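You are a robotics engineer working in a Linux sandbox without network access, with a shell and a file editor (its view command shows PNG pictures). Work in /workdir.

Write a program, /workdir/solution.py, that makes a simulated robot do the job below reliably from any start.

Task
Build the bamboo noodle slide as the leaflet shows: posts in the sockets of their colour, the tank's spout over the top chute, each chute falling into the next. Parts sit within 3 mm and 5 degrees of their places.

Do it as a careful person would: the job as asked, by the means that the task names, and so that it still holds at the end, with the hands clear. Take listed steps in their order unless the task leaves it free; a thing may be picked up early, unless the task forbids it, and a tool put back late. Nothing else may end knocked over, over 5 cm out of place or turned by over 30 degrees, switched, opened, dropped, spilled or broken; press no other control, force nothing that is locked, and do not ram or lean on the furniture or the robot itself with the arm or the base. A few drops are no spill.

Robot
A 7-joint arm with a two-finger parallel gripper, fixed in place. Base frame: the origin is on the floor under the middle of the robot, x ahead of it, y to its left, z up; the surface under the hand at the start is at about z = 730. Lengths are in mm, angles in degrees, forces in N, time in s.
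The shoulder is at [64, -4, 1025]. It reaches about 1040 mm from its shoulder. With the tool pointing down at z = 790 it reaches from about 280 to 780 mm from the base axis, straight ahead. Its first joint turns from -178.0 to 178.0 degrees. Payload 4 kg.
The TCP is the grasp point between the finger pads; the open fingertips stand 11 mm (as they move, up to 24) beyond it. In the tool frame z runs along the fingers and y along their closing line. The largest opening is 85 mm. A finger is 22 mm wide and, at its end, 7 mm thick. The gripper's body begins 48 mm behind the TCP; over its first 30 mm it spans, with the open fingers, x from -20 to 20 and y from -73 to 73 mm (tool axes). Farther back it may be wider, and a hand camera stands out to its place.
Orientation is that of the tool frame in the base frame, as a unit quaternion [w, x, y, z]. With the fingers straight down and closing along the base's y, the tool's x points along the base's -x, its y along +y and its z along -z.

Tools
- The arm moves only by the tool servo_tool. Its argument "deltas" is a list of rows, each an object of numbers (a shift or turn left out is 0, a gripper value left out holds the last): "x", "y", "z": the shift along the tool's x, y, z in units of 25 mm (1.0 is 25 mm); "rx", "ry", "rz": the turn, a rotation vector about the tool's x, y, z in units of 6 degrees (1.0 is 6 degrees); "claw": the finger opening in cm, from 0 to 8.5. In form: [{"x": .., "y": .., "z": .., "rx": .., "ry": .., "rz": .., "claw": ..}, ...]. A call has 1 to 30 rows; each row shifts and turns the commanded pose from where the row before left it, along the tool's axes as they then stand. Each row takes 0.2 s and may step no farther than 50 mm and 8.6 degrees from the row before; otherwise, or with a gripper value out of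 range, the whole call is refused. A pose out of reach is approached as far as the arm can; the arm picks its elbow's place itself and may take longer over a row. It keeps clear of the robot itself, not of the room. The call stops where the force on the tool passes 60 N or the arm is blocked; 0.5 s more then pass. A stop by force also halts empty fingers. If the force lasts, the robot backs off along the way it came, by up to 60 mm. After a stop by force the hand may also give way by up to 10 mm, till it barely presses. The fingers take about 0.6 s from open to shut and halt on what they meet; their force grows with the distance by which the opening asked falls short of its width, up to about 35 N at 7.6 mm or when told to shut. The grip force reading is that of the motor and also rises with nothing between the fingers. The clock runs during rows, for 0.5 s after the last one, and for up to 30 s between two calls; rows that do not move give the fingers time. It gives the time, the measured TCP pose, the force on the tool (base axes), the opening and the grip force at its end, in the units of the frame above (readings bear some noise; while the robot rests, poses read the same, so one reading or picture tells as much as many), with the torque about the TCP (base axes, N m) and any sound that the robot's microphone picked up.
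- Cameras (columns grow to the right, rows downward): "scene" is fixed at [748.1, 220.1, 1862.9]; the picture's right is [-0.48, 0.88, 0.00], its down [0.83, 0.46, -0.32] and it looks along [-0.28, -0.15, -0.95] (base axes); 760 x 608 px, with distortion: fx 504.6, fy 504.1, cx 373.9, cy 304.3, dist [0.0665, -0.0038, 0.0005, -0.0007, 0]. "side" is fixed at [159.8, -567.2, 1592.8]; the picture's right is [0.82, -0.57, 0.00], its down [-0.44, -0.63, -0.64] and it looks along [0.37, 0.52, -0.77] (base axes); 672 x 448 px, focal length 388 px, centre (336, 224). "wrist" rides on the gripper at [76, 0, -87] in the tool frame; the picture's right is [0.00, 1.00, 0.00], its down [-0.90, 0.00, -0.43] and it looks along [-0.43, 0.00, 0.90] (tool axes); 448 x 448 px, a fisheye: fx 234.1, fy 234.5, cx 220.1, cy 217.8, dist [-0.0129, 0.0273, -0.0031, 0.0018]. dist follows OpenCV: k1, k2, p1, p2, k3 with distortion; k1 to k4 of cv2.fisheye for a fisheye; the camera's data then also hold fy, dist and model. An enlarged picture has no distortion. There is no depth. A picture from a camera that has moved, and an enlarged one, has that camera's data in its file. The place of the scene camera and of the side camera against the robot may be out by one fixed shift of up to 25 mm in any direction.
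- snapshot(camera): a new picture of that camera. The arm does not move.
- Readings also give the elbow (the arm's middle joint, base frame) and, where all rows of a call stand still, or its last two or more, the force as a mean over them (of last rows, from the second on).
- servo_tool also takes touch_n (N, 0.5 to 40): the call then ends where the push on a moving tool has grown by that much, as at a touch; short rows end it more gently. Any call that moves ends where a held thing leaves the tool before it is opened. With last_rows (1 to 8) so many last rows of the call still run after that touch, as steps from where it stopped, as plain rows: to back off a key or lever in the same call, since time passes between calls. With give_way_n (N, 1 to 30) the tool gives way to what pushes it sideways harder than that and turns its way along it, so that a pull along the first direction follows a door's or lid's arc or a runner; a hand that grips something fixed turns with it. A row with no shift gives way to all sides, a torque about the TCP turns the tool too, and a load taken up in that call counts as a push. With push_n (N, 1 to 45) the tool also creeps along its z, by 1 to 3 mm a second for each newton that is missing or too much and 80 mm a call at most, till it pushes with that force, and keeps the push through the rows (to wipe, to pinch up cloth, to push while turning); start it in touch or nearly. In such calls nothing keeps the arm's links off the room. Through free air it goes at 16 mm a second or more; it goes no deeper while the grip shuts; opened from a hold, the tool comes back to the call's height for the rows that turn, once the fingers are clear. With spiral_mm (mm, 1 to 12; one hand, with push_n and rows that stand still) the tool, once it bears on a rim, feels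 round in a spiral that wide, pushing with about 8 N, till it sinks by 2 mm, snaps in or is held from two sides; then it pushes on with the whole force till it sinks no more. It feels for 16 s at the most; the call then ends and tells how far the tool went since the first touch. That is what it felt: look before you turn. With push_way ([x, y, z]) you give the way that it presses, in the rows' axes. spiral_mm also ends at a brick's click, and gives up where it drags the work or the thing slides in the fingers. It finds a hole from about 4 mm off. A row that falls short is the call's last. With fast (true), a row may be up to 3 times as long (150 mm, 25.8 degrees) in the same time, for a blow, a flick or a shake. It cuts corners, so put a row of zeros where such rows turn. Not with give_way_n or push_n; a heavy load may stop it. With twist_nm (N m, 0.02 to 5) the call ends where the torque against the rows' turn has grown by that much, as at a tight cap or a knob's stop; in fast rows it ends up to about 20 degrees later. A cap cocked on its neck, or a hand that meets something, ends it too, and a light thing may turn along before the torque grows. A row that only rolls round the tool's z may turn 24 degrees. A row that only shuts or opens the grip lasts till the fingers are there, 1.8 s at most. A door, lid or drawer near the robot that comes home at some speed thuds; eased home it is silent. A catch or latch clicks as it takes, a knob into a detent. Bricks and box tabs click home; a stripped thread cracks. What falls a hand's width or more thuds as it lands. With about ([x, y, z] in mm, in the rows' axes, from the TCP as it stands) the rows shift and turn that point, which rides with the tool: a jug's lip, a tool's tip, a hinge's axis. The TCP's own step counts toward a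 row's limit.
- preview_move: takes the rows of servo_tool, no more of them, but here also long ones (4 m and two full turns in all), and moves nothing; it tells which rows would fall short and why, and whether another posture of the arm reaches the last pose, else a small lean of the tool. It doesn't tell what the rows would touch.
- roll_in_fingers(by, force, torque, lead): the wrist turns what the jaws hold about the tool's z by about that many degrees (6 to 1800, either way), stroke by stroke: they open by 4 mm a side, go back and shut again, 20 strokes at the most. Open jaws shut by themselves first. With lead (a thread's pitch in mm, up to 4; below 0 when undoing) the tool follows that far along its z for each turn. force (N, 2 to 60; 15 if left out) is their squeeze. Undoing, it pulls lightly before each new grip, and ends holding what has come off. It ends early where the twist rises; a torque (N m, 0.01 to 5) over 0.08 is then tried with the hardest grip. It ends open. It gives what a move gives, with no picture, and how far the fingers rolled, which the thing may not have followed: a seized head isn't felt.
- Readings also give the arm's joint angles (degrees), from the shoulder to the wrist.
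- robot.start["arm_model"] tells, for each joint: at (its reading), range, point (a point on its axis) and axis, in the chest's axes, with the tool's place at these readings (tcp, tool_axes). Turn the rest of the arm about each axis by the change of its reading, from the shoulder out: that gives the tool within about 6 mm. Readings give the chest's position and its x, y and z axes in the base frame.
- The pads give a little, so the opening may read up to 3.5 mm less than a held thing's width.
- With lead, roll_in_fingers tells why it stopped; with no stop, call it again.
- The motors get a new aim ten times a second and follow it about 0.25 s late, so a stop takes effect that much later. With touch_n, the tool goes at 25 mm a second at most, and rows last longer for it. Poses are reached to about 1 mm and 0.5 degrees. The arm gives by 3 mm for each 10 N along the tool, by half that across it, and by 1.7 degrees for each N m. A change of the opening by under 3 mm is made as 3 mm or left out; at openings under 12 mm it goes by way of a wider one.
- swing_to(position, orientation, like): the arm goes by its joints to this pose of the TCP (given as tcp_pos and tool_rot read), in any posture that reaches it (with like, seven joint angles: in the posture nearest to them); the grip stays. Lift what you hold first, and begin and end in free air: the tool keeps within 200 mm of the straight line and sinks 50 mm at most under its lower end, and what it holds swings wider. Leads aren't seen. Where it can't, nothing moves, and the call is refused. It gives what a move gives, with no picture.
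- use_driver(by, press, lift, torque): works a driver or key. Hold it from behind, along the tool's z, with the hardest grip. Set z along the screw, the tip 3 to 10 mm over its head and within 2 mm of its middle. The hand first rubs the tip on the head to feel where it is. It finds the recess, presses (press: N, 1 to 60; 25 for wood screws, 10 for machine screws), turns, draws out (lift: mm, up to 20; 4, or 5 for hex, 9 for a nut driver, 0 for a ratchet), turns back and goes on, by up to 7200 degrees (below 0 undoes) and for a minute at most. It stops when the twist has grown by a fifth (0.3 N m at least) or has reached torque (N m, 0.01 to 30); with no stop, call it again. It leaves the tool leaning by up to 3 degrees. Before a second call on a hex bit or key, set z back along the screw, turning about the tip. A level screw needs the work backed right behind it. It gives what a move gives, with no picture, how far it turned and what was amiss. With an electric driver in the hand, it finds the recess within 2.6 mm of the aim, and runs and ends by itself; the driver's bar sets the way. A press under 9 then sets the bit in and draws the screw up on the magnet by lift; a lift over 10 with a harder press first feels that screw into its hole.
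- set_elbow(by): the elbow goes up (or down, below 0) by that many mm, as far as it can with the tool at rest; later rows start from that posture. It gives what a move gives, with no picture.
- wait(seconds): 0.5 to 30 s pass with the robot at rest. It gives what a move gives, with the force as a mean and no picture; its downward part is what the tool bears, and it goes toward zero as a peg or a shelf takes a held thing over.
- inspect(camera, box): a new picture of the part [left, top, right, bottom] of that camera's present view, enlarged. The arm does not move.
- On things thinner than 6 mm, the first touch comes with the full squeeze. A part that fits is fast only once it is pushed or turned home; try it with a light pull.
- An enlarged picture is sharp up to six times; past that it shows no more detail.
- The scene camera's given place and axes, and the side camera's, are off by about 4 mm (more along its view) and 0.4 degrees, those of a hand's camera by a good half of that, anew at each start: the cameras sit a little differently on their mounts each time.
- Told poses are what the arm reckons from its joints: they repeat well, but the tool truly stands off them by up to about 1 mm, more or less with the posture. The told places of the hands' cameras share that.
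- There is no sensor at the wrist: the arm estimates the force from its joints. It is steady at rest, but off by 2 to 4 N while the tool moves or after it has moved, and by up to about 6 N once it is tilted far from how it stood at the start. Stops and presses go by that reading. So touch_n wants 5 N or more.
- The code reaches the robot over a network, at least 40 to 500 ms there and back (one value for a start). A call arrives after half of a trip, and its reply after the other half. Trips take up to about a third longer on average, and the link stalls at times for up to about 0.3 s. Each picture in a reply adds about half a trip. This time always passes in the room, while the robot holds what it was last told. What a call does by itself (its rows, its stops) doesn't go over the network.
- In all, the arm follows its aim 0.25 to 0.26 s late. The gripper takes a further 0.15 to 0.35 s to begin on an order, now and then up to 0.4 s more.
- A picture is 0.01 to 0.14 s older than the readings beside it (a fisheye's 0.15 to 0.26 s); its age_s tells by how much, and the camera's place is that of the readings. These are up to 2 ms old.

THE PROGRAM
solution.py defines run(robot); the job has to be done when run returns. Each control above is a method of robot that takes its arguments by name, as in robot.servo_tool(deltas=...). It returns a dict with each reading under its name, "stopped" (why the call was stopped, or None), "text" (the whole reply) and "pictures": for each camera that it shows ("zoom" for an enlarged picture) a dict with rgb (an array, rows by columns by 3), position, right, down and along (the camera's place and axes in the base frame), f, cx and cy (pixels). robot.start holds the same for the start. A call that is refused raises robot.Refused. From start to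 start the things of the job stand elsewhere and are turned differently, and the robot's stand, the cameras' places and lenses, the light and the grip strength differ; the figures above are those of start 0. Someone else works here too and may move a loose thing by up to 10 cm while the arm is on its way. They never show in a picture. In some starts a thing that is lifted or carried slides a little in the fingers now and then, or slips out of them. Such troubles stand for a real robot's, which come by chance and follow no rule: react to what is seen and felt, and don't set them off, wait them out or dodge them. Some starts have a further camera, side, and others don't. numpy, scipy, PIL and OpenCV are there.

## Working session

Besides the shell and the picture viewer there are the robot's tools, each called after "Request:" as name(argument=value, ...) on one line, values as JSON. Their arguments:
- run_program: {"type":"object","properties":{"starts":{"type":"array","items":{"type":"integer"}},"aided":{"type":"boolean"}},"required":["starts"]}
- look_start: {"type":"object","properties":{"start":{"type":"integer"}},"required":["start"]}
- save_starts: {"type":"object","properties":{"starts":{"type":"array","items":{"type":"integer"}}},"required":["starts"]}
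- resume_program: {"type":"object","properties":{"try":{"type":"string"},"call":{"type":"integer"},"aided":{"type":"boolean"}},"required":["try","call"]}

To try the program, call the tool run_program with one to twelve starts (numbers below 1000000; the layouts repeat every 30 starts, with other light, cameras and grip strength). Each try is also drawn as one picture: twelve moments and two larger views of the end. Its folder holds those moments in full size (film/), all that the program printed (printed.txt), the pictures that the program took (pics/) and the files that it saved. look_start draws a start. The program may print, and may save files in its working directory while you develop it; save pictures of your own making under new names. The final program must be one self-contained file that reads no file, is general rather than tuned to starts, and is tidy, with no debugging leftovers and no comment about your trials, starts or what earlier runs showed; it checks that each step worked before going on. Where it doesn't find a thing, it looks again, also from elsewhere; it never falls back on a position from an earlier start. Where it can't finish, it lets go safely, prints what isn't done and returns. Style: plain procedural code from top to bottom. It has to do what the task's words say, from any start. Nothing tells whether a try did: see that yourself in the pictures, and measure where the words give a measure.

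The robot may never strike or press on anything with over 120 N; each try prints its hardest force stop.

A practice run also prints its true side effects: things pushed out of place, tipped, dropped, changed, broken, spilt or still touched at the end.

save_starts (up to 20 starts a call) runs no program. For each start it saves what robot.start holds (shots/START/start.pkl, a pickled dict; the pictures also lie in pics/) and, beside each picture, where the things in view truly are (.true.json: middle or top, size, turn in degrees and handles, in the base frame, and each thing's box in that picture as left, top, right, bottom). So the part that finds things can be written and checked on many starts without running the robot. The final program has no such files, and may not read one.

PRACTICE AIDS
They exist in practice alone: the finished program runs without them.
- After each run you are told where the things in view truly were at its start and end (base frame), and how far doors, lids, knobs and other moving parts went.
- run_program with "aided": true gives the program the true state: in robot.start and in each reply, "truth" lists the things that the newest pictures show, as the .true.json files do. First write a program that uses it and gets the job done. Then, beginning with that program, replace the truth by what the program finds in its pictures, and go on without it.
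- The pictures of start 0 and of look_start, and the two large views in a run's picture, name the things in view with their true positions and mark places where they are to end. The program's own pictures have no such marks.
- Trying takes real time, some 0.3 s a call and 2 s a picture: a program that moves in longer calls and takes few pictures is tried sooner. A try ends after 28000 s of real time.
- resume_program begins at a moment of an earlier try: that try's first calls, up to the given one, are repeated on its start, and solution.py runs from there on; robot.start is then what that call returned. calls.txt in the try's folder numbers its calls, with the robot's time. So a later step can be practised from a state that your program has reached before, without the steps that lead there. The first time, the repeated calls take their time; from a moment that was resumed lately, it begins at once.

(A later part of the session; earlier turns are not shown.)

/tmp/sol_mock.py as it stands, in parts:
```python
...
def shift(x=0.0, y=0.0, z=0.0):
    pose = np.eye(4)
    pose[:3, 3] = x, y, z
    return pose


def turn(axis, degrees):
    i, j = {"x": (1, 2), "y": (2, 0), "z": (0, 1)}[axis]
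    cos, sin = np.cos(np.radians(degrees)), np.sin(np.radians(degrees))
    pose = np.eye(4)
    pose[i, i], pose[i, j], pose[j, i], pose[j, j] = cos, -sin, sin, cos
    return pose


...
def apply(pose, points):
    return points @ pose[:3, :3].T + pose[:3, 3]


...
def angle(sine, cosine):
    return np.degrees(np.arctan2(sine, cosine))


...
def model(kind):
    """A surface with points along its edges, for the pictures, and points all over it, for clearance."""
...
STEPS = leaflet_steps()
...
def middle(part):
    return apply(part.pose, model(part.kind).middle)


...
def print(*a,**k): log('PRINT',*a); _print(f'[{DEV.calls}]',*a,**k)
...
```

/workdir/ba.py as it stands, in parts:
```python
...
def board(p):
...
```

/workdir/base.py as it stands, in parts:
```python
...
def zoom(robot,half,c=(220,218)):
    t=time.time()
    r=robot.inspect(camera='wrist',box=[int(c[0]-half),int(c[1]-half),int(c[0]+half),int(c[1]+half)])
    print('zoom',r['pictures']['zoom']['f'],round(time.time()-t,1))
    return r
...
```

Request:
run_program(starts=[120,151,182,213,244,275,306,337,368,399,430,461], aided=false)

```text
start 120: the program ran to its end; ended at 1733 s after 857 calls; force stops 0; side effects: none; picture: runs/028_start120/film.png
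truly, at the start (base frame, mm): noodle slide board middle [432.0, 54.0, 752.0], turned -92.0 degrees; short bamboo post middle [310.0, 262.0, 758.0], turned 85.0 degrees; short bamboo post middle [444.0, 610.0, 758.0], turned 174.0 degrees; medium bamboo post middle [462.0, 343.0, 784.0], turned -69.0 degrees; medium bamboo post middle [558.0, 532.0, 784.0], turned -162.0 degrees; long bamboo post middle [390.0, 323.0, 808.0], turned -7.0 degrees; long bamboo post middle [620.0, 525.0, 808.0], turned 1.0 degrees; tank bamboo post middle [373.0, 422.0, 836.0], turned -95.0 degrees; bamboo chute middle [766.0, 374.0, 758.0], turned -45.0 degrees; bamboo chute middle [592.0, 389.0, 758.0], turned 90.0 degrees; bamboo chute middle [711.0, 214.0, 758.0], turned -9.0 degrees; bamboo water tank middle [321.0, -398.0, 760.0], turned -93.0 degrees; tank lid middle [343.0, -295.0, 744.0], turned 170.0 degrees; catch tub middle [368.0, -185.0, 751.0], turned -90.0 degrees; bamboo sieve middle [490.0, -199.0, 746.0], turned -94.0 degrees; dipping cup middle [492.0, -313.0, 754.0], turned 36.0 degrees
truly, at the end (base frame, mm): noodle slide board middle [431.0, 52.0, 752.0], turned -92.0 degrees; short bamboo post middle [347.0, -47.0, 778.0], turned 12.0 degrees; short bamboo post middle [351.0, 53.0, 778.0], turned 67.0 degrees; medium bamboo post middle [501.0, -76.0, 803.0], turned -133.0 degrees; medium bamboo post middle [401.0, -72.0, 803.0], turned -123.0 degrees; long bamboo post middle [530.0, 84.0, 828.0], turned -28.0 degrees; long bamboo post middle [526.0, -16.0, 828.0], turned 157.0 degrees; tank bamboo post middle [534.0, 176.0, 856.0], turned -135.0 degrees; bamboo chute middle [528.0, 35.0, 923.0], turned -92.0 degrees; bamboo chute middle [349.0, 2.0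, 823.0], turned 88.0 degrees; bamboo chute middle [453.0, -74.0, 873.0], turned 178.0 degrees; bamboo water tank middle [533.0, 158.0, 980.0], turned -92.0 degrees; tank lid middle [533.0, 175.0, 1017.0], turned -131.0 degrees; catch tub middle [359.0, 134.0, 771.0], turned -39.0 degrees; bamboo sieve middle [358.0, 134.0, 781.0], turned -52.0 degrees; dipping cup middle [441.0, 12.0, 774.0], turned 95.0 degrees
Looking again, since the yellow has slid in the fingers.
Looking again, since the yellow has slipped out.
The noodle slide is built.

start 151: the program ran to its end; ended at 1213 s after 744 calls; force stops 0; side effects: none; picture: runs/028_start151/film.png
truly, at the start (base frame, mm): noodle slide board middle [468.0, 180.0, 752.0], turned -90.0 degrees; short bamboo post middle [399.0, 389.0, 758.0], turned 42.0 degrees; short bamboo post middle [343.0, 453.0, 758.0], turned -44.0 degrees; medium bamboo post middle [291.0, 322.0, 784.0], turned -57.0 degrees; medium bamboo post middle [406.0, 459.0, 784.0], turned -48.0 degrees; long bamboo post middle [464.0, 691.0, 808.0], turned 81.0 degrees; long bamboo post middle [686.0, 530.0, 808.0], turned -121.0 degrees; tank bamboo post middle [397.0, 543.0, 836.0], turned -158.0 degrees; bamboo chute middle [497.0, 477.0, 758.0], turned -94.0 degrees; bamboo chute middle [587.0, 482.0, 758.0], turned -84.0 degrees; bamboo chute middle [772.0, 315.0, 758.0], turned 61.0 degrees; bamboo water tank middle [342.0, -303.0, 760.0], turned -111.0 degrees; tank lid middle [445.0, -279.0, 744.0], turned -10.0 degrees; catch tub middle [318.0, -100.0, 751.0], turned 36.0 degrees; bamboo sieve middle [488.0, -81.0, 746.0], turned -97.0 degrees; dipping cup middle [518.0, -195.0, 754.0], turned -168.0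 degrees
truly, at the end (base frame, mm): noodle slide board middle [468.0, 180.0, 752.0], turned -90.0 degrees; short bamboo post middle [388.0, 78.0, 778.0], turned 10.0 degrees; short bamboo post middle [388.0, 178.0, 778.0], turned 45.0 degrees; medium bamboo post middle [543.0, 55.0, 803.0], turned -116.0 degrees; medium bamboo post middle [443.0, 55.0, 803.0], turned -95.0 degrees; long bamboo post middle [566.0, 115.0, 828.0], turned -107.0 degrees; long bamboo post middle [566.0, 215.0, 828.0], turned -113.0 degrees; tank bamboo post middle [566.0, 307.0, 856.0], turned 175.0 degrees; bamboo chute middle [494.0, 55.0, 873.0], turned 180.0 degrees; bamboo chute middle [389.0, 126.0, 823.0], turned 90.0 degrees; bamboo chute middle [567.0, 166.0, 923.0], turned -90.0 degrees; bamboo water tank middle [566.0, 290.0, 980.0], turned -90.0 degrees; tank lid middle [566.0, 307.0, 1017.0], turned 50.0 degrees; catch tub middle [393.0, 260.0, 771.0], turned 92.0 degrees; bamboo sieve middle [393.0, 260.0, 781.0], turned -52.0 degrees; dipping cup middle [480.0, 139.0, 774.0], turned -106.0 degrees
The noodle slide is built.

start 182: the program ran to its end; ended at 1448 s after 904 calls; force stops 0; side effects: none; picture: runs/028_start182/film.png
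truly, at the start (base frame, mm): noodle slide board middle [468.0, 130.0, 752.0], turned -90.0 degrees; short bamboo post middle [297.0, 327.0, 758.0], turned -6.0 degrees; short bamboo post middle [628.0, 401.0, 758.0], turned 178.0 degrees; medium bamboo post middle [303.0, 566.0, 784.0], turned 151.0 degrees; medium bamboo post middle [335.0, 391.0, 784.0], turned 3.0 degrees; long bamboo post middle [668.0, 336.0, 808.0], turned -176.0 degrees; long bamboo post middle [412.0, 376.0, 808.0], turned 51.0 degrees; tank bamboo post middle [401.0, 532.0, 836.0], turned -78.0 degrees; bamboo chute middle [484.0, 433.0, 758.0], turned -91.0 degrees; bamboo chute middle [537.0, 600.0, 758.0], turned 177.0 degrees; bamboo chute middle [689.0, 467.0, 758.0], turned -176.0 degrees; bamboo water tank middle [311.0, -261.0, 760.0], turned -108.0 degrees; tank lid middle [488.0, -293.0, 744.0], turned 4.0 degrees; catch tub middle [384.0, -135.0, 751.0], turned -91.0 degrees; bamboo sieve middle [518.0, -133.0, 746.0], turned -89.0 degrees; dipping cup middle [457.0, -410.0, 754.0], turned 51.0 degrees
truly, at the end (base frame, mm): noodle slide board middle [468.0, 130.0, 752.0], turned -90.0 degrees; short bamboo post middle [388.0, 28.0, 778.0], turned -94.0 degrees; short bamboo post middle [388.0, 128.0, 778.0], turned -126.0 degrees; medium bamboo post middle [543.0, 5.0, 803.0], turned 92.0 degrees; medium bamboo post middle [443.0, 5.0, 803.0], turned -29.0 degrees; long bamboo post middle [566.0, 65.0, 828.0], turned -111.0 degrees; long bamboo post middle [566.0, 165.0, 828.0], turned 32.0 degrees; tank bamboo post middle [566.0, 257.0, 856.0], turned -104.0 degrees; bamboo chute middle [388.0, 77.0, 823.0], turned 90.0 degrees; bamboo chute middle [566.0, 116.0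, 923.0], turned -90.0 degrees; bamboo chute middle [495.0, 5.0, 873.0], turned -180.0 degrees; bamboo water tank middle [566.0, 240.0, 980.0], turned -90.0 degrees; tank lid middle [566.0, 257.0, 1017.0], turned 63.0 degrees; catch tub middle [393.0, 209.0, 771.0], turned -2.0 degrees; bamboo sieve middle [393.0, 211.0, 781.0], turned -74.0 degrees; dipping cup middle [492.0, 175.0, 774.0], turned 125.0 degrees
Looking again, since the sieve doesn't sit right.
Looking again, since the red isn't where it was.
The noodle slide is built.

start 213: the program ran to its end; ended at 1353 s after 771 calls; force stops 0; side effects: none; picture: runs/028_start213/film.png
truly, at the start (base frame, mm): noodle slide board middle [468.0, 180.0, 752.0], turned -90.0 degrees; short bamboo post middle [451.0, 642.0, 758.0], turned -56.0 degrees; short bamboo post middle [314.0, 649.0, 758.0], turned 168.0 degrees; medium bamboo post middle [381.0, 473.0, 784.0], turned -46.0 degrees; medium bamboo post middle [563.0, 663.0, 784.0], turned -33.0 degrees; long bamboo post middle [412.0, 410.0, 808.0], turned -164.0 degrees; long bamboo post middle [347.0, 403.0, 808.0], turned -78.0 degrees; tank bamboo post middle [395.0, 532.0, 836.0], turned -59.0 degrees; bamboo chute middle [483.0, 486.0, 758.0], turned -93.0 degrees; bamboo chute middle [550.0, 496.0, 758.0], turned -90.0 degrees; bamboo chute middle [772.0, 396.0, 758.0], turned 41.0 degrees; bamboo water tank middle [460.0, -366.0, 760.0], turned 140.0 degrees; tank lid middle [582.0, -334.0, 744.0], turned -40.0 degrees; catch tub middle [364.0, -71.0, 751.0], turned 148.0 degrees; bamboo sieve middle [508.0, -75.0, 746.0], turned -6.0 degrees; dipping cup middle [564.0, -222.0, 754.0], turned -28.0 degrees
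truly, at the end (base frame, mm): noodle slide board middle [468.0, 180.0, 752.0], turned -90.0 degrees; short bamboo post middle [388.0, 178.0, 778.0], turned 78.0 degrees; short bamboo post middle [388.0, 78.0, 778.0], turned 110.0 degrees; medium bamboo post middle [443.0, 55.0, 803.0], turned -119.0 degrees; medium bamboo post middle [543.0, 55.0, 803.0], turned -49.0 degrees; long bamboo post middle [567.0, 115.0, 828.0], turned -127.0 degrees; long bamboo post middle [566.0, 215.0, 828.0], turned -95.0 degrees; tank bamboo post middle [566.0, 307.0, 856.0], turned -86.0 degrees; bamboo chute middle [495.0, 55.0, 873.0], turned 180.0 degrees; bamboo chute middle [566.0, 166.0, 923.0], turned -90.0 degrees; bamboo chute middle [387.0, 127.0, 823.0], turned 90.0 degrees; bamboo water tank middle [567.0, 290.0, 980.0], turned -90.0 degrees; tank lid middle [566.0, 306.0, 1017.0], turned 20.0 degrees; catch tub middle [393.0, 259.0, 771.0], turned -77.0 degrees; bamboo sieve middle [393.0, 259.0, 781.0], turned 39.0 degrees; dipping cup middle [480.0, 140.0, 774.0], turned 30.0 degrees
The noodle slide is built.

start 244: the program ran to its end; ended at 1235 s after 736 calls; force stops 0; side effects: none; picture: runs/028_start244/film.png
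truly, at the start (base frame, mm): noodle slide board middle [496.0, 94.0, 752.0], turned -92.0 degrees; short bamboo post middle [303.0, 129.0, 758.0], turned 44.0 degrees; short bamboo post middle [344.0, 406.0, 758.0], turned 11.0 degrees; medium bamboo post middle [630.0, 556.0, 784.0], turned -112.0 degrees; medium bamboo post middle [426.0, 576.0, 784.0], turned 129.0 degrees; long bamboo post middle [354.0, 328.0, 808.0], turned -100.0 degrees; long bamboo post middle [361.0, 630.0, 808.0], turned 20.0 degrees; tank bamboo post middle [304.0, 264.0, 836.0], turned 158.0 degrees; bamboo chute middle [444.0, 404.0, 758.0], turned -78.0 degrees; bamboo chute middle [539.0, 398.0, 758.0], turned -96.0 degrees; bamboo chute middle [796.0, 368.0, 758.0], turned -164.0 degrees; bamboo water tank middle [326.0, -340.0, 760.0], turned 101.0 degrees; tank lid middle [640.0, -443.0, 744.0], turned 10.0 degrees; catch tub middle [351.0, -190.0, 751.0], turned 179.0 degrees; bamboo sieve middle [514.0, -177.0, 746.0], turned -99.0 degrees; dipping cup middle [512.0, -302.0, 754.0], turned -111.0 degrees
truly, at the end (base frame, mm): noodle slide board middle [496.0, 94.0, 752.0], turned -92.0 degrees; short bamboo post middle [415.0, 95.0, 778.0], turned -49.0 degrees; short bamboo post middle [412.0, -6.0, 778.0], turned -50.0 degrees; medium bamboo post middle [466.0, -30.0, 803.0], turned 46.0 degrees; medium bamboo post middle [566.0, -35.0, 803.0], turned 36.0 degrees; long bamboo post middle [595.0, 125.0, 828.0], turned -118.0 degrees; long bamboo post middle [592.0, 25.0, 828.0], turned -83.0 degrees; tank bamboo post middle [598.0, 217.0, 856.0], turned 137.0 degrees; bamboo chute middle [518.0, -33.0, 873.0], turned 178.0 degrees; bamboo chute middle [413.0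, 43.0, 823.0], turned 88.0 degrees; bamboo chute middle [593.0, 76.0, 923.0], turned -92.0 degrees; bamboo water tank middle [597.0, 200.0, 980.0], turned -92.0 degrees; tank lid middle [597.0, 217.0, 1017.0], turned 82.0 degrees; catch tub middle [424.0, 175.0, 771.0], turned -93.0 degrees; bamboo sieve middle [423.0, 174.0, 781.0], turned -59.0 degrees; dipping cup middle [522.0, 137.0, 774.0], turned -62.0 degrees
The noodle slide is built.

start 275: the program ran to its end; ended at 1561 s after 735 calls; force stops 0; side effects: none; picture: runs/028_start275/film.png
truly, at the start (base frame, mm): noodle slide board middle [558.0, 106.0, 752.0], turned -89.0 degrees; short bamboo post middle [384.0, 216.0, 758.0], turned 171.0 degrees; short bamboo post middle [414.0, 340.0, 758.0], turned -57.0 degrees; medium bamboo post middle [436.0, 397.0, 784.0], turned -84.0 degrees; medium bamboo post middle [680.0, 569.0, 784.0], turned -173.0 degrees; long bamboo post middle [422.0, 472.0, 808.0], turned -9.0 degrees; long bamboo post middle [498.0, 416.0, 808.0], turned -78.0 degrees; tank bamboo post middle [510.0, 330.0, 836.0], turned 101.0 degrees; bamboo chute middle [573.0, 396.0, 758.0], turned -90.0 degrees; bamboo chute middle [650.0, 396.0, 758.0], turned -90.0 degrees; bamboo chute middle [902.0, 288.0, 758.0], turned -2.0 degrees; bamboo water tank middle [409.0, -341.0, 760.0], turned 79.0 degrees; tank lid middle [499.0, -437.0, 744.0], turned -55.0 degrees; catch tub middle [458.0, -166.0, 751.0], turned -90.0 degrees; bamboo sieve middle [590.0, -159.0, 746.0], turned -111.0 degrees; dipping cup middle [666.0, -327.0, 754.0], turned 87.0 degrees
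truly, at the end (base frame, mm): noodle slide board middle [558.0, 106.0, 752.0], turned -89.0 degrees; short bamboo post middle [481.0, 2.0, 778.0], turned 171.0 degrees; short bamboo post middle [478.0, 102.0, 778.0], turned -73.0 degrees; medium bamboo post middle [636.0, -17.0, 803.0], turned -138.0 degrees; medium bamboo post middle [536.0, -19.0, 803.0], turned -40.0 degrees; long bamboo post middle [658.0, 44.0, 828.0], turned 24.0 degrees; long bamboo post middle [655.0, 144.0, 828.0], turned -91.0 degrees; tank bamboo post middle [653.0, 236.0, 856.0], turned 85.0 degrees; bamboo chute middle [588.0, -18.0, 873.0], turned -179.0 degrees; bamboo chute middle [479.0, 51.0, 823.0], turned 91.0 degrees; bamboo chute middle [657.0, 95.0, 923.0], turned -89.0 degrees; bamboo water tank middle [653.0, 219.0, 980.0], turned -88.0 degrees; tank lid middle [653.0, 236.0, 1017.0], turned -114.0 degrees; catch tub middle [482.0, 183.0, 771.0], turned -56.0 degrees; bamboo sieve middle [482.0, 182.0, 781.0], turned -67.0 degrees; dipping cup middle [581.0, 152.0, 774.0], turned 132.0 degrees
The noodle slide is built.

start 306: the program ran to its end; ended at 1256 s after 782 calls; force stops 0; side effects: none; picture: runs/028_start306/film.png
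truly, at the start (base frame, mm): noodle slide board middle [485.0, -45.0, 752.0], turned -86.0 degrees; short bamboo post middle [298.0, 24.0, 758.0], turned -164.0 degrees; short bamboo post middle [315.0, 236.0, 758.0], turned 134.0 degrees; medium bamboo post middle [452.0, 265.0, 784.0], turned 118.0 degrees; medium bamboo post middle [395.0, 168.0, 784.0], turned -51.0 degrees; long bamboo post middle [710.0, 163.0, 808.0], turned -2.0 degrees; long bamboo post middle [448.0, 389.0, 808.0], turned -16.0 degrees; tank bamboo post middle [512.0, 432.0, 836.0], turned 72.0 degrees; bamboo chute middle [779.0, 302.0, 758.0], turned 12.0 degrees; bamboo chute middle [538.0, 276.0, 758.0], turned -83.0 degrees; bamboo chute middle [720.0, 11.0, 758.0], turned 65.0 degrees; bamboo water tank middle [432.0, -483.0, 760.0], turned -165.0 degrees; tank lid middle [298.0, -451.0, 744.0], turned 41.0 degrees; catch tub middle [350.0, -587.0, 751.0], turned 177.0 degrees; bamboo sieve middle [418.0, -366.0, 746.0], turned -83.0 degrees; dipping cup middle [544.0, -440.0, 754.0], turned 15.0 degrees
truly, at the end (base frame, mm): noodle slide board middle [485.0, -45.0, 752.0], turned -86.0 degrees; short bamboo post middle [406.0, -53.0, 778.0], turned -99.0 degrees; short bamboo post middle [413.0, -153.0, 778.0], turned 65.0 degrees; medium bamboo post middle [469.0, -172.0, 803.0], turned 93.0 degrees; medium bamboo post middle [569.0, -165.0, 803.0], turned -92.0 degrees; long bamboo post middle [587.0, -104.0, 828.0], turned -105.0 degrees; long bamboo post middle [581.0, -4.0, 828.0], turned -25.0 degrees; tank bamboo post middle [575.0, 88.0, 856.0], turned 30.0 degrees; bamboo chute middle [584.0, -53.0, 923.0], turned -86.0 degrees; bamboo chute middle [521.0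, -169.0, 873.0], turned -176.0 degrees; bamboo chute middle [409.0, -104.0, 823.0], turned 94.0 degrees; bamboo water tank middle [577.0, 71.0, 980.0], turned -86.0 degrees; tank lid middle [575.0, 88.0, 1017.0], turned 102.0 degrees; catch tub middle [406.0, 29.0, 771.0], turned -105.0 degrees; bamboo sieve middle [404.0, 29.0, 781.0], turned -48.0 degrees; dipping cup middle [507.0, 1.0, 774.0], turned 45.0 degrees
Looking again, since the cup isn't where it was.
The noodle slide is built.

start 337: the program ran to its end; ended at 1673 s after 1014 calls; force stops 0; side effects: none; picture: runs/028_start337/film.png
truly, at the start (base frame, mm): noodle slide board middle [525.0, 25.0, 752.0], turned 176.0 degrees; short bamboo post middle [300.0, 219.0, 758.0], turned 175.0 degrees; short bamboo post middle [317.0, 135.0, 758.0], turned 27.0 degrees; medium bamboo post middle [358.0, 228.0, 784.0], turned -130.0 degrees; medium bamboo post middle [450.0, 237.0, 784.0], turned 139.0 degrees; long bamboo post middle [730.0, 225.0, 808.0], turned 82.0 degrees; long bamboo post middle [408.0, 524.0, 808.0], turned 23.0 degrees; tank bamboo post middle [322.0, 283.0, 836.0], turned 169.0 degrees; bamboo chute middle [478.0, 386.0, 758.0], turned -93.0 degrees; bamboo chute middle [556.0, 363.0, 758.0], turned -90.0 degrees; bamboo chute middle [654.0, 368.0, 758.0], turned -112.0 degrees; bamboo water tank middle [450.0, -435.0, 760.0], turned -104.0 degrees; tank lid middle [363.0, -344.0, 744.0], turned -10.0 degrees; catch tub middle [386.0, -233.0, 751.0], turned -84.0 degrees; bamboo sieve middle [527.0, -232.0, 746.0], turned -1.0 degrees; dipping cup middle [581.0, -475.0, 754.0], turned -6.0 degrees
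truly, at the end (base frame, mm): noodle slide board middle [525.0, 25.0, 752.0], turned 176.0 degrees; short bamboo post middle [528.0, 106.0, 778.0], turned 155.0 degrees; short bamboo post middle [428.0, 112.0, 778.0], turned 27.0 degrees; medium bamboo post middle [402.0, 58.0, 803.0], turned -79.0 degrees; medium bamboo post middle [396.0, -42.0, 803.0], turned 105.0 degrees; long bamboo post middle [454.0, -68.0, 828.0], turned 180.0 degrees; long bamboo post middle [554.0, -75.0, 828.0], turned -72.0 degrees; tank bamboo post middle [646.0, -81.0, 856.0], turned 117.0 degrees; bamboo chute middle [506.0, -72.0, 923.0], turned 176.0 degrees; bamboo chute middle [399.0, 7.0, 873.0], turned 86.0 degrees; bamboo chute middle [477.0, 109.0, 823.0], turned -4.0 degrees; bamboo water tank middle [629.0, -80.0, 980.0], turned 177.0 degrees; tank lid middle [646.0, -82.0, 1017.0], turned 31.0 degrees; catch tub middle [609.0, 95.0, 771.0], turned -27.0 degrees; bamboo sieve middle [608.0, 93.0, 781.0], turned 42.0 degrees; dipping cup middle [485.0, 16.0, 774.0], turned 32.0 degrees
Looking again, since the tub has slipped out.
Looking again, since the hand met something.
Looking again, since the sieve doesn't sit right.
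Looking again, since the sieve has slipped out.
Looking again, since the sieve can't be taken to its place from where it was.
Looking again, since the tank isn't where it was.
The noodle slide is built.

start 368: the program ran to its end; ended at 1500 s after 779 calls; force stops 0; side effects: none; picture: runs/028_start368/film.png
truly, at the start (base frame, mm): noodle slide board middle [551.0, 80.0, 752.0], turned -91.0 degrees; short bamboo post middle [363.0, 341.0, 758.0], turned -151.0 degrees; short bamboo post middle [366.0, 106.0, 758.0], turned 136.0 degrees; medium bamboo post middle [468.0, 484.0, 784.0], turned -3.0 degrees; medium bamboo post middle [369.0, 470.0, 784.0], turned 65.0 degrees; long bamboo post middle [767.0, 259.0, 808.0], turned 73.0 degrees; long bamboo post middle [420.0, 331.0, 808.0], turned -54.0 degrees; tank bamboo post middle [467.0, 426.0, 836.0], turned 75.0 degrees; bamboo chute middle [534.0, 456.0, 758.0], turned 86.0 degrees; bamboo chute middle [600.0, 396.0, 758.0], turned -90.0 degrees; bamboo chute middle [713.0, 412.0, 758.0], turned -69.0 degrees; bamboo water tank middle [606.0, -348.0, 760.0], turned -76.0 degrees; tank lid middle [511.0, -387.0, 744.0], turned 29.0 degrees; catch tub middle [377.0, -298.0, 751.0], turned 106.0 degrees; bamboo sieve middle [567.0, -195.0, 746.0], turned -68.0 degrees; dipping cup middle [388.0, -163.0, 754.0], turned 82.0 degrees
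truly, at the end (base frame, mm): noodle slide board middle [551.0, 80.0, 752.0], turned -91.0 degrees; short bamboo post middle [471.0, 80.0, 778.0], turned 26.0 degrees; short bamboo post middle [469.0, -20.0, 778.0], turned 121.0 degrees; medium bamboo post middle [523.0, -45.0, 803.0], turned -90.0 degrees; medium bamboo post middle [623.0, -47.0, 803.0], turned 3.0 degrees; long bamboo post middle [647.0, 12.0, 828.0], turned -24.0 degrees; long bamboo post middle [650.0, 112.0, 828.0], turned -71.0 degrees; tank bamboo post middle [652.0, 204.0, 856.0], turned 48.0 degrees; bamboo chute middle [649.0, 64.0, 923.0], turned -91.0 degrees; bamboo chute middle [574.0, -46.0, 873.0], turned 179.0 degrees; bamboo chute middle [470.0, 29.0, 823.0], turned 89.0 degrees; bamboo water tank middle [651.0, 187.0, 980.0], turned -91.0 degrees; tank lid middle [652.0, 204.0, 1017.0], turned -154.0 degrees; catch tub middle [478.0, 161.0, 771.0], turned -177.0 degrees; bamboo sieve middle [478.0, 161.0, 781.0], turned -28.0 degrees; dipping cup middle [576.0, 124.0, 774.0], turned 122.0 degrees
Looking again, since the tub isn't where it was.
The noodle slide is built.

start 399: the program ran to its end; ended at 1695 s after 860 calls; force stops 0; side effects: none; picture: runs/028_start399/film.png
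truly, at the start (base frame, mm): noodle slide board middle [518.0, 180.0, 752.0], turned -90.0 degrees; short bamboo post middle [468.0, 456.0, 758.0], turned 79.0 degrees; short bamboo post middle [385.0, 465.0, 758.0], turned 44.0 degrees; medium bamboo post middle [453.0, 597.0, 784.0], turned -95.0 degrees; medium bamboo post middle [346.0, 304.0, 784.0], turned -19.0 degrees; long bamboo post middle [463.0, 395.0, 808.0], turned -142.0 degrees; long bamboo post middle [724.0, 463.0, 808.0], turned -162.0 degrees; tank bamboo post middle [396.0, 528.0, 836.0], turned 92.0 degrees; bamboo chute middle [533.0, 483.0, 758.0], turned -90.0 degrees; bamboo chute middle [620.0, 567.0, 758.0], turned -98.0 degrees; bamboo chute middle [800.0, 279.0, 758.0], turned -39.0 degrees; bamboo water tank middle [397.0, -223.0, 760.0], turned -72.0 degrees; tank lid middle [558.0, -281.0, 744.0], turned -156.0 degrees; catch tub middle [402.0, -80.0, 751.0], turned 163.0 degrees; bamboo sieve middle [566.0, -73.0, 746.0], turned -103.0 degrees; dipping cup middle [594.0, -195.0, 754.0], turned -171.0 degrees
truly, at the end (base frame, mm): noodle slide board middle [518.0, 180.0, 752.0], turned -90.0 degrees; short bamboo post middle [438.0, 178.0, 778.0], turned 94.0 degrees; short bamboo post middle [438.0, 78.0, 778.0], turned 166.0 degrees; medium bamboo post middle [493.0, 55.0, 803.0], turned -52.0 degrees; medium bamboo post middle [593.0, 55.0, 803.0], turned -64.0 degrees; long bamboo post middle [616.0, 115.0, 828.0], turned 51.0 degrees; long bamboo post middle [616.0, 215.0, 828.0], turned -175.0 degrees; tank bamboo post middle [616.0, 307.0, 856.0], turned 72.0 degrees; bamboo chute middle [438.0, 127.0, 823.0], turned 90.0 degrees; bamboo chute middle [544.0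, 54.0, 873.0], turned -180.0 degrees; bamboo chute middle [616.0, 166.0, 923.0], turned -90.0 degrees; bamboo water tank middle [616.0, 290.0, 980.0], turned -90.0 degrees; tank lid middle [617.0, 307.0, 1017.0], turned 24.0 degrees; catch tub middle [443.0, 259.0, 771.0], turned -124.0 degrees; bamboo sieve middle [443.0, 258.0, 781.0], turned -59.0 degrees; dipping cup middle [529.0, 140.0, 774.0], turned -124.0 degrees
Looking again, since the chute has slipped out.
The noodle slide is built.

start 430: the program ran to its end; ended at 1329 s after 785 calls; force stops 0; side effects: none; picture: runs/028_start430/film.png
truly, at the start (base frame, mm): noodle slide board middle [468.0, 80.0, 752.0], turned -90.0 degrees; short bamboo post middle [347.0, 313.0, 758.0], turned -149.0 degrees; short bamboo post middle [661.0, 252.0, 758.0], turned 3.0 degrees; medium bamboo post middle [380.0, 461.0, 784.0], turned -178.0 degrees; medium bamboo post middle [323.0, 419.0, 784.0], turned -15.0 degrees; long bamboo post middle [293.0, 132.0, 808.0], turned -137.0 degrees; long bamboo post middle [328.0, 502.0, 808.0], turned -60.0 degrees; tank bamboo post middle [400.0, 371.0, 836.0], turned 139.0 degrees; bamboo chute middle [464.0, 407.0, 758.0], turned -90.0 degrees; bamboo chute middle [537.0, 512.0, 758.0], turned -96.0 degrees; bamboo chute middle [725.0, 382.0, 758.0], turned 48.0 degrees; bamboo water tank middle [331.0, -356.0, 760.0], turned -15.0 degrees; tank lid middle [627.0, -395.0, 744.0], turned 68.0 degrees; catch tub middle [381.0, -193.0, 751.0], turned 67.0 degrees; bamboo sieve middle [520.0, -193.0, 746.0], turned -2.0 degrees; dipping cup middle [351.0, -455.0, 754.0], turned -172.0 degrees
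truly, at the end (base frame, mm): noodle slide board middle [468.0, 80.0, 752.0], turned -90.0 degrees; short bamboo post middle [388.0, 78.0, 778.0], turned 2.0 degrees; short bamboo post middle [388.0, -22.0, 778.0], turned -41.0 degrees; medium bamboo post middle [443.0, -45.0, 803.0], turned 76.0 degrees; medium bamboo post middle [543.0, -45.0, 803.0], turned -44.0 degrees; long bamboo post middle [566.0, 15.0, 828.0], turned -90.0 degrees; long bamboo post middle [566.0, 115.0, 828.0], turned -83.0 degrees; tank bamboo post middle [566.0, 207.0, 856.0], turned 129.0 degrees; bamboo chute middle [494.0, -46.0, 873.0], turned 180.0 degrees; bamboo chute middle [388.0, 27.0, 823.0], turned 90.0 degrees; bamboo chute middle [566.0, 66.0, 923.0], turned -90.0 degrees; bamboo water tank middle [566.0, 190.0, 980.0], turned -90.0 degrees; tank lid middle [566.0, 207.0, 1017.0], turned 113.0 degrees; catch tub middle [393.0, 159.0, 771.0], turned 132.0 degrees; bamboo sieve middle [393.0, 158.0, 781.0], turned 40.0 degrees; dipping cup middle [493.0, 124.0, 774.0], turned -96.0 degrees
Looking again, since the cup isn't where it was.
The noodle slide is built.

start 461: the program ran to its end; ended at 1947 s after 1120 calls; force stops 0; side effects: none; picture: runs/028_start461/film.png
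truly, at the start (base frame, mm): noodle slide board middle [596.0, 33.0, 752.0], turned 88.0 degrees; short bamboo post middle [394.0, 190.0, 758.0], turned 145.0 degrees; short bamboo post middle [581.0, 326.0, 758.0], turned -93.0 degrees; medium bamboo post middle [458.0, 242.0, 784.0], turned 55.0 degrees; medium bamboo post middle [454.0, 334.0, 784.0], turned -41.0 degrees; long bamboo post middle [357.0, 534.0, 808.0], turned -139.0 degrees; long bamboo post middle [403.0, 80.0, 808.0], turned 25.0 degrees; tank bamboo post middle [378.0, 258.0, 836.0], turned 28.0 degrees; bamboo chute middle [523.0, 346.0, 758.0], turned -90.0 degrees; bamboo chute middle [683.0, 433.0, 758.0], turned -179.0 degrees; bamboo chute middle [754.0, 351.0, 758.0], turned -173.0 degrees; bamboo water tank middle [420.0, -418.0, 760.0], turned -153.0 degrees; tank lid middle [388.0, -96.0, 744.0], turned -33.0 degrees; catch tub middle [419.0, -250.0, 751.0], turned -67.0 degrees; bamboo sieve middle [553.0, -213.0, 746.0], turned -178.0 degrees; dipping cup middle [755.0, -421.0, 754.0], turned 40.0 degrees
truly, at the end (base frame, mm): noodle slide board middle [596.0, 33.0, 752.0], turned 88.0 degrees; short bamboo post middle [676.0, 32.0, 778.0], turned -38.0 degrees; short bamboo post middle [680.0, 132.0, 778.0], turned -83.0 degrees; medium bamboo post middle [526.0, 161.0, 803.0], turned 35.0 degrees; medium bamboo post middle [626.0, 157.0, 803.0], turned -77.0 degrees; long bamboo post middle [497.0, 2.0, 828.0], turned 122.0 degrees; long bamboo post middle [500.0, 102.0, 828.0], turned 106.0 degrees; tank bamboo post middle [493.0, -90.0, 856.0], turned 2.0 degrees; bamboo chute middle [575.0, 159.0, 873.0], turned -2.0 degrees; bamboo chute middle [678.0, 83.0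, 823.0], turned -92.0 degrees; bamboo chute middle [499.0, 51.0, 923.0], turned 88.0 degrees; bamboo water tank middle [494.0, -74.0, 980.0], turned 87.0 degrees; tank lid middle [494.0, -90.0, 1017.0], turned -19.0 degrees; catch tub middle [668.0, -50.0, 771.0], turned -28.0 degrees; bamboo sieve middle [667.0, -51.0, 781.0], turned -166.0 degrees; dipping cup middle [585.0, 74.0, 774.0], turned -116.0 degrees
Looking again, since the sieve has slipped out.
Looking again, since the grip on the sieve is wrong.
Looking again, since the white has slid in the fingers.
Looking again, since the chute has slipped out.
Looking again, since the chute isn't where it was.
Looking again, since the tank doesn't sit right.
Looking again, since the flag isn't where it was in the fingers.
The noodle slide is built.
```

```bash
cd /workdir; cp solution.py solution_028.py; ls runs/028_start120 runs/028_start120/film; cat meas.py | head -40; cat mont.py | head -30
```

```text
runs/028_start120:
calls.txt
film
film.png
pics
printed.txt
solution.py

runs/028_start120/film:
00_0s.png
01_44s.png
02_104s.png
03_210s.png
04_295s.png
05_414s.png
06_589s.png
07_808s.png
08_1057s.png
09_1301s.png
10_1520s.png
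11_1733s.png
import json,glob,cv2,numpy as np
from base import *
def load(f):
    c=json.load(open(f[:-4]+'.json')); c={k:(np.array(v,float) if isinstance(v,list) else v) for k,v in c.items()}
    c['rgb']=cv2.imread(f)[:,:,::-1].copy(); return c
def grid(f,p,R,ax,lo,hi,s=3.0,step=20):
    c=load(f); u=np.arange(lo[0],hi[0],1/s); v=np.arange(lo[1],hi[1],1/s); U,V=np.meshgrid(u,v)
    X=p+U[...,None]*R[:,ax[0]]+V[...,None]*R[:,ax[1]]-c['position']
    z=X@c['along']; im=cv2.remap(c['rgb'][:,:,::-1].copy(),(X@c['right']/z*c['f']+c['cx']-0.5).astype('f4'),(X@c['down']/z*c['f']+c['cy']-0.5).astype('f4'),cv2.INTER_CUBIC)
    im=(255*(im/255)**0.6).astype('u1'); o=im.copy()
    for a in range(int(np.ceil(lo[0]/step)*step),hi[0],step):
        x=int((a-lo[0])*s); cv2.line(o,(x,0),(x,9999),(0,0,255),1); cv2.putText(im,str(a),(x+1,12),0,0.4,(255,0,0)); cv2.putText(o,str(a),(x+1,12),0,0.4,(255,0,0))
    for a in range(int(np.ceil(lo[1]/step)*step),hi[1],step):
        y=int((a-lo[1])*s); cv2.line(o,(0,y),(9999,y),(0,0,255),1); cv2.putText(im,str(a),(1,y-2),0,0.4,(255,0,0)); cv2.putText(o,str(a),(1,y-2),0,0.4,(255,0,0))
    return cv2.addWeighted(im,0.6,o,0.4,0)
from scipy.optimize import least_squares
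def camfix(c,d):
    C=np.array([c['right'],c['down'],c['along']]); U,_,Vt=np.linalg.svd(C); C=U@Vt
    return c['position']+C.T@d[:3], Rot.from_rotvec(np.radians(d[3:6])).as_matrix()@C
def proj(c,X,d=np.zeros(6)):
    p,C=camfix(c,d); Y=(X-p)@C.T
    return Y[...,:2]/Y[...,2:]*c['f']+[c['cx']-0.5,c['cy']-0.5]
def chan(c,k):
    if k not in c:
        I=cv2.GaussianBlur(c['rgb'].astype('f4'),(0,0),0.8); R,G,B=I[...,0],I[...,1],I[...,2]; s=R+G+B+60
        c[k]={'lum':s/3,'dark':-s/3,'green':(G-R)/s*600,'blue':(B-R)/s*300,'red':(R-G)/s*500,'yel':(R-B)/s*400,'b':B,'ngreen':(R-G)/s*600,'nblue':(R-B)/s*300}[k]
    return c[k]
def circ(x,y,z,r,n=48):
    a=np.arange(n)*2*np.pi/n; N=np.c_[np.cos(a),np.sin(a),0*a]
    return np.array([x,y,z])+abs(r)*N, N*np.sign(r)
def find(c,P,N,k,L,d):
    u=proj(c,P,d); n=proj(c,P+0.1*N,d)-u; t=proj(c,P+0.1*np.cross(N,[0,0,1.]),d)-u
    m=np.c_[t[:,1],-t[:,0]]; m/=np.linalg.norm(m,axis=1)[:,None]; m*=np.sign((m*n).sum(1))[:,None]
    s=np.arange(-L-1,L+1.1,0.5); G=u[:,None]+s[None,:,None]*m[:,None]
    pr=cv2.remap(chan(c,k),G[...,0].astype('f4'),G[...,1].astype('f4'),cv2.INTER_LINEAR)
    g=pr[:,:-2]-pr[:,2:]; s=s[1:-1]; i=np.argmax((g*np.exp(-0.5*(s/L)**2))[:,1:-1],1)+1; j=np.arange(len(i))
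    a,b,e=g[j,i-1],g[j,i],g[j,i+1]; off=s[i]+0.5*np.clip(0.5*(a-e)/np.minimum(a-2*b+e,-1e-6),-1,1)
    h,w=c['rgb'].shape[:2]
    ok=(b>3)&(G.min(1).min(1)>1)&(G[...,0].max(1)<w-2)&(G[...,1].max(1)<h-2)
    return u+off[:,None]*m,m,ok
import sys,cv2,numpy as np
out=sys.argv[1]; cols=int(sys.argv[2]); w=int(sys.argv[3])
ims=[cv2.imread(f) for f in sys.argv[4:]]
h=max(int(i.shape[0]*w/i.shape[1]) for i in ims)
rows=(len(ims)+cols-1)//cols
M=np.zeros((rows*h,cols*w,3),np.uint8)
for k,i in enumerate(ims):
    j=cv2.resize(i,(w,int(i.shape[0]*w/i.shape[1])),interpolation=cv2.INTER_AREA if w<i.shape[1] else cv2.INTER_CUBIC)
    cv2.putText(j,str(k),(3,15),0,0.5,(0,255,255),1)
    M[k//cols*h:k//cols*h+j.shape[0],k%cols*w:k%cols*w+w]=j
cv2.imwrite(out,M)
```

View /workdir/runs/028_start461/film.png

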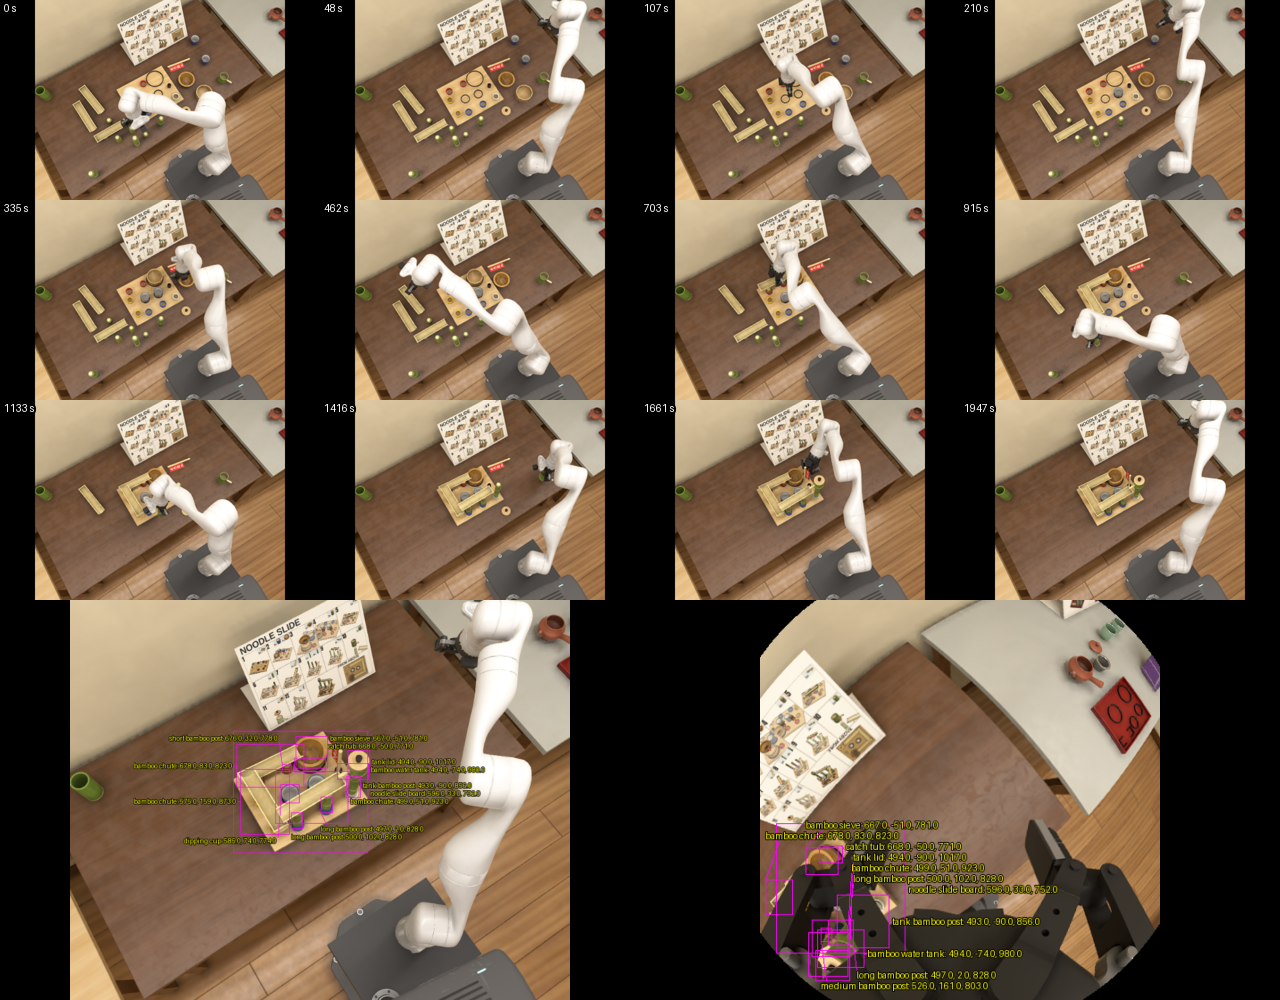

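```bash
cd /workdir; cat > chk.py <<'E'
import sys, numpy as np
import solution_028 as S
def check(name, row):
    (bx,by,bt), rest = row[0], row[1:]
    kinds=['red']*2+['yellow']*2+['blue']*2+['white']+['chute']*3+['tank','lid','tub','sieve','cup']
    best=None
    for dt in np.arange(-0.5,0.51,0.1):
        B=S.shift(bx,by,730)@S.turn('z',bt+dt); e=[]
        for k,p in zip(kinds,rest):
            c=[(np.linalg.norm(S.apply(B@s.pose,np.array([{'chute':1.2,'tank':17}.get(k,0),0,0]))[:2]-p[:2]), B@s.pose) for s in S.STEPS if s.kind==k]
            d,P=min(c,key=lambda x:x[0])
            a=(p[2]-S.angle(P[1,0],P[0,0])+180)%360-180 if len(p)>2 else 0
            e.append((d,abs(a),k))
        t=sum(x[0]**2 for x in e)
        if best is None or t<best[0]: best=t,e
    e=best[1]; print(name,'worst %.1f mm (%s), %.1f deg'%(max(e)[0],max(e)[2],max(x[1] for x in e)))
if __name__=='__main__':
  D={
 120:[(431,52,-92),(347,-47),(351,53),(501,-76),(401,-72),(530,84),(526,-16),(534,176),(528,35,-92),(349,2,88),(453,-74,178),(533,158,-92),(533,175),(359,134),(358,134),(441,12)],
 151:[(468,180,-90),(388,78),(388,178),(543,55),(443,55),(566,115),(566,215),(566,307),(494,55,180),(389,126,90),(567,166,-90),(566,290,-90),(566,307),(393,260),(393,260),(480,139)],
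 182:[(468,130,-90),(388,28),(388,128),(543,5),(443,5),(566,65),(566,165),(566,257),(388,77,90),(566,116,-90),(495,5,-180),(566,240,-90),(566,257),(393,209),(393,211),(492,175)],
 213:[(468,180,-90),(388,178),(388,78),(443,55),(543,55),(567,115),(566,215),(566,307),(495,55,180),(566,166,-90),(387,127,90),(567,290,-90),(566,306),(393,259),(393,259),(480,140)],
 244:[(496,94,-92),(415,95),(412,-6),(466,-30),(566,-35),(595,125),(592,25),(598,217),(518,-33,178),(413,43,88),(593,76,-92),(597,200,-92),(597,217),(424,175),(423,174),(522,137)],
 275:[(558,106,-89),(481,2),(478,102),(636,-17),(536,-19),(658,44),(655,144),(653,236),(588,-18,-179),(479,51,91),(657,95,-89),(653,219,-88),(653,236),(482,183),(482,182),(581,152)],
 306:[(485,-45,-86),(406,-53),(413,-153),(469,-172),(569,-165),(587,-104),(581,-4),(575,88),(584,-53,-86),(521,-169,-176),(409,-104,94),(577,71,-86),(575,88),(406,29),(404,29),(507,1)],
 337:[(525,25,176),(528,106),(428,112),(402,58),(396,-42),(454,-68),(554,-75),(646,-81),(506,-72,176),(399,7,86),(477,109,-4),(629,-80,177),(646,-82),(609,95),(608,93),(485,16)],
 368:[(551,80,-91),(471,80),(469,-20),(523,-45),(623,-47),(647,12),(650,112),(652,204),(649,64,-91),(574,-46,179),(470,29,89),(651,187,-91),(652,204),(478,161),(478,161),(576,124)],
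 399:[(518,180,-90),(438,178),(438,78),(493,55),(593,55),(616,115),(616,215),(616,307),(438,127,90),(544,54,-180),(616,166,-90),(616,290,-90),(617,307),(443,259),(443,258),(529,140)],
 430:[(468,80,-90),(388,78),(388,-22),(443,-45),(543,-45),(566,15),(566,115),(566,207),(494,-46,180),(388,27,90),(566,66,-90),(566,190,-90),(566,207),(393,159),(393,158),(493,124)],
 461:[(596,33,88),(676,32),(680,132),(526,161),(626,157),(497,2),(500,102),(493,-90),(575,159,-2),(678,83,-92),(499,51,88),(494,-74,87),(494,-90),(668,-50),(667,-51),(585,74)]}
  for k,v in D.items(): check(k,[np.array(x,float) for x in v])
E
python chk.py; ls runs/028_start461/pics | tail -40; cat rep.py | head -60
```

```text
120 worst 2.5 mm (chute), 0.1 deg
151 worst 3.0 mm (chute), 0.2 deg
182 worst 2.8 mm (chute), 0.2 deg
213 worst 2.8 mm (chute), 0.2 deg
244 worst 3.1 mm (chute), 0.2 deg
275 worst 3.0 mm (chute), 0.5 deg
306 worst 3.7 mm (chute), 0.0 deg
337 worst 3.2 mm (chute), 0.5 deg
368 worst 2.5 mm (chute), 0.3 deg
399 worst 2.2 mm (chute), 0.1 deg
430 worst 2.1 mm (chute), 0.2 deg
461 worst 2.5 mm (sieve), 0.9 deg
918_zoom.json
918_zoom.png
921_zoom.json
921_zoom.png
924_zoom.json
924_zoom.png
927_zoom.json
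927_zoom.png
930_zoom.json
930_zoom.png
934_zoom.json
934_zoom.png
938_zoom.json
938_zoom.png
945_zoom.json
945_zoom.png
950_zoom.json
950_zoom.png
952_zoom.json
952_zoom.png
955_zoom.json
955_zoom.png
957_zoom.json
957_zoom.png
966_zoom.json
966_zoom.png
971_zoom.json
971_zoom.png
974_zoom.json
974_zoom.png
981_zoom.json
981_zoom.png
985_zoom.json
985_zoom.png
987_zoom.json
987_zoom.png
990_zoom.json
990_zoom.png
992_zoom.json
992_zoom.png
from off import *
def pics(run): return {int(os.path.basename(f).split('_')[0]):f for f in glob.glob(f'/workdir/runs/{run}/pics/*zoom.png')}
def views_of(run,a,b,gap=85):
    P=pics(run); return [loadv(P[k],gap) for k in sorted(P) if a<=k<=b]
def newcell(): return SimpleNamespace(things=[],tried=[],board=None,table=None,mount=np.eye(4),held=None,grip=None)
def first(run):
    P=sorted(pics(run)); V=views_of(run,0,P[15]); cell=newcell()
    search(cell,['board'],V[:10],1); cell.board=cell.things[0]
    for doubt in 8,3: fit(cell,cell.board,V,doubt=doubt,mount_spread=np.array([3,3,3,.4,.4,.4]))
    return cell,V[:10]
def dump(cell):
    for p in cell.things: print('  ',p.kind,p.step,round(p.score,2),p.edges,p.pose[:3,3],round(yaw(p.pose)),round(p.pose[2,2],2))
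def montage(run,ks,cols=4,W=400,f='/tmp/m.png'):
    P=pics(run); ims=[]
    for k in ks:
        im=cv2.resize(cv2.imread(P[k]),(W,W)); cv2.putText(im,str(k),(5,20),0,0.6,(255,255,255),2); ims.append(im)
    ims+=[0*ims[0]]*(-len(ims)%cols)
    cv2.imwrite(f,np.vstack([np.hstack(ims[i:i+cols]) for i in range(0,len(ims),cols)]))
```

```bash
cd /workdir; python -c "
import solution_028 as S
for k in 'chute','tank','sieve','flag': print(k,S.model(k).middle.round(1))"
sed -i "s/np.array(\[{'chute':1.2,'tank':17}.get(k,0),0,0\])/S.model(k).middle/" chk.py; python chk.py
cat > endv.py <<'E'
import sys,glob,os,json,cv2,numpy as np
import solution_028 as S
def load(f):
    c=json.load(open(f[:-4]+'.json')); c['rgb']=cv2.imread(f); return c
def tile(run,board,W=420):
    P=sorted(glob.glob(f'runs/{run}/pics/*zoom.png'),key=lambda f:int(os.path.basename(f).split('_')[0]))[-11:]
    B=S.shift(board[0],board[1],730)@S.turn('z',board[2]); ctr=S.apply(B,np.array([-60,10,70.]))
    best=None
    for f in P:
        c=load(f); X=ctr-np.array(c['position']); u=np.array([X@c['right'],X@c['down']])/(X@c['along'])*c['f']+[c['cx'],c['cy']]
        h=c['rgb'].shape[0]; d=np.linalg.norm(u/h-[0.5,0.4])
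        if best is None or d<best[0]: best=d,c,u
    _,c,u=best; im=c['rgb'].copy()
    def pr(Q):
        X=Q-np.array(c['position']); return np.c_[X@c['right'],X@c['down']]/(X@c['along'])[:,None]*c['f']+[c['cx'],c['cy']]
    r=int(c['f']*0.42); M=np.array([[W/(2*r),0,-(u[0]-r)*W/(2*r)],[0,W/(2*r),-(u[1]-r)*W/(2*r)]])
    im=cv2.warpAffine(im,M,(W,W),flags=cv2.INTER_CUBIC)
    F=B@S.STEPS[-1].pose
    for p in pr(S.apply(F,np.array([[0,0,160.],[40,0,155]]))): cv2.circle(im,tuple((M@np.r_[p,1]).round().astype(int).tolist()),2,(255,255,0),-1)
    for s in S.STEPS[:2]:
        for p in pr(S.apply(B@s.pose,np.array([[26*np.cos(a),26*np.sin(a),48] for a in np.arange(4)*np.pi/2]))): cv2.circle(im,tuple((M@np.r_[p,1]).round().astype(int).tolist()),2,(255,0,255),-1)
    cv2.putText(im,run,(5,20),0,0.6,(255,255,255),2); return im
if __name__=='__main__':
    run=sys.argv[1]; D=eval(sys.argv[2]); ims=[tile(f'{run}_start{k}',v) for k,v in D.items()]; ims+=[0*ims[0]]*(-len(ims)%4)
    cv2.imwrite('/tmp/end.png',np.vstack([np.hstack(ims[i:i+4]) for i in range(0,len(ims),4)]))
E
python endv.py 028 "{120:(431,52,-92),151:(468,180,-90),182:(468,130,-90),213:(468,180,-90),244:(496,94,-92),275:(558,106,-89),306:(485,-45,-86),337:(525,25,176),368:(551,80,-91),399:(518,180,-90),430:(468,80,-90),461:(596,33,88)}"
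```

```text
chute [-1.2  0.  28. ]
tank [16.8  0.  30. ]
sieve [ 0.  0. 16.]
flag [17.2  0.  80. ]
120 worst 1.0 mm (sieve), 0.1 deg
151 worst 1.3 mm (chute), 0.0 deg
182 worst 2.0 mm (sieve), 0.0 deg
213 worst 1.0 mm (tank), 0.0 deg
244 worst 1.8 mm (sieve), 0.0 deg
275 worst 1.5 mm (sieve), 0.5 deg
306 worst 1.9 mm (chute), 0.2 deg
337 worst 1.9 mm (sieve), 0.7 deg
368 worst 1.2 mm (cup), 0.5 deg
399 worst 1.1 mm (sieve), 0.1 deg
430 worst 1.0 mm (chute), 0.0 deg
461 worst 2.2 mm (sieve), 0.7 deg
```

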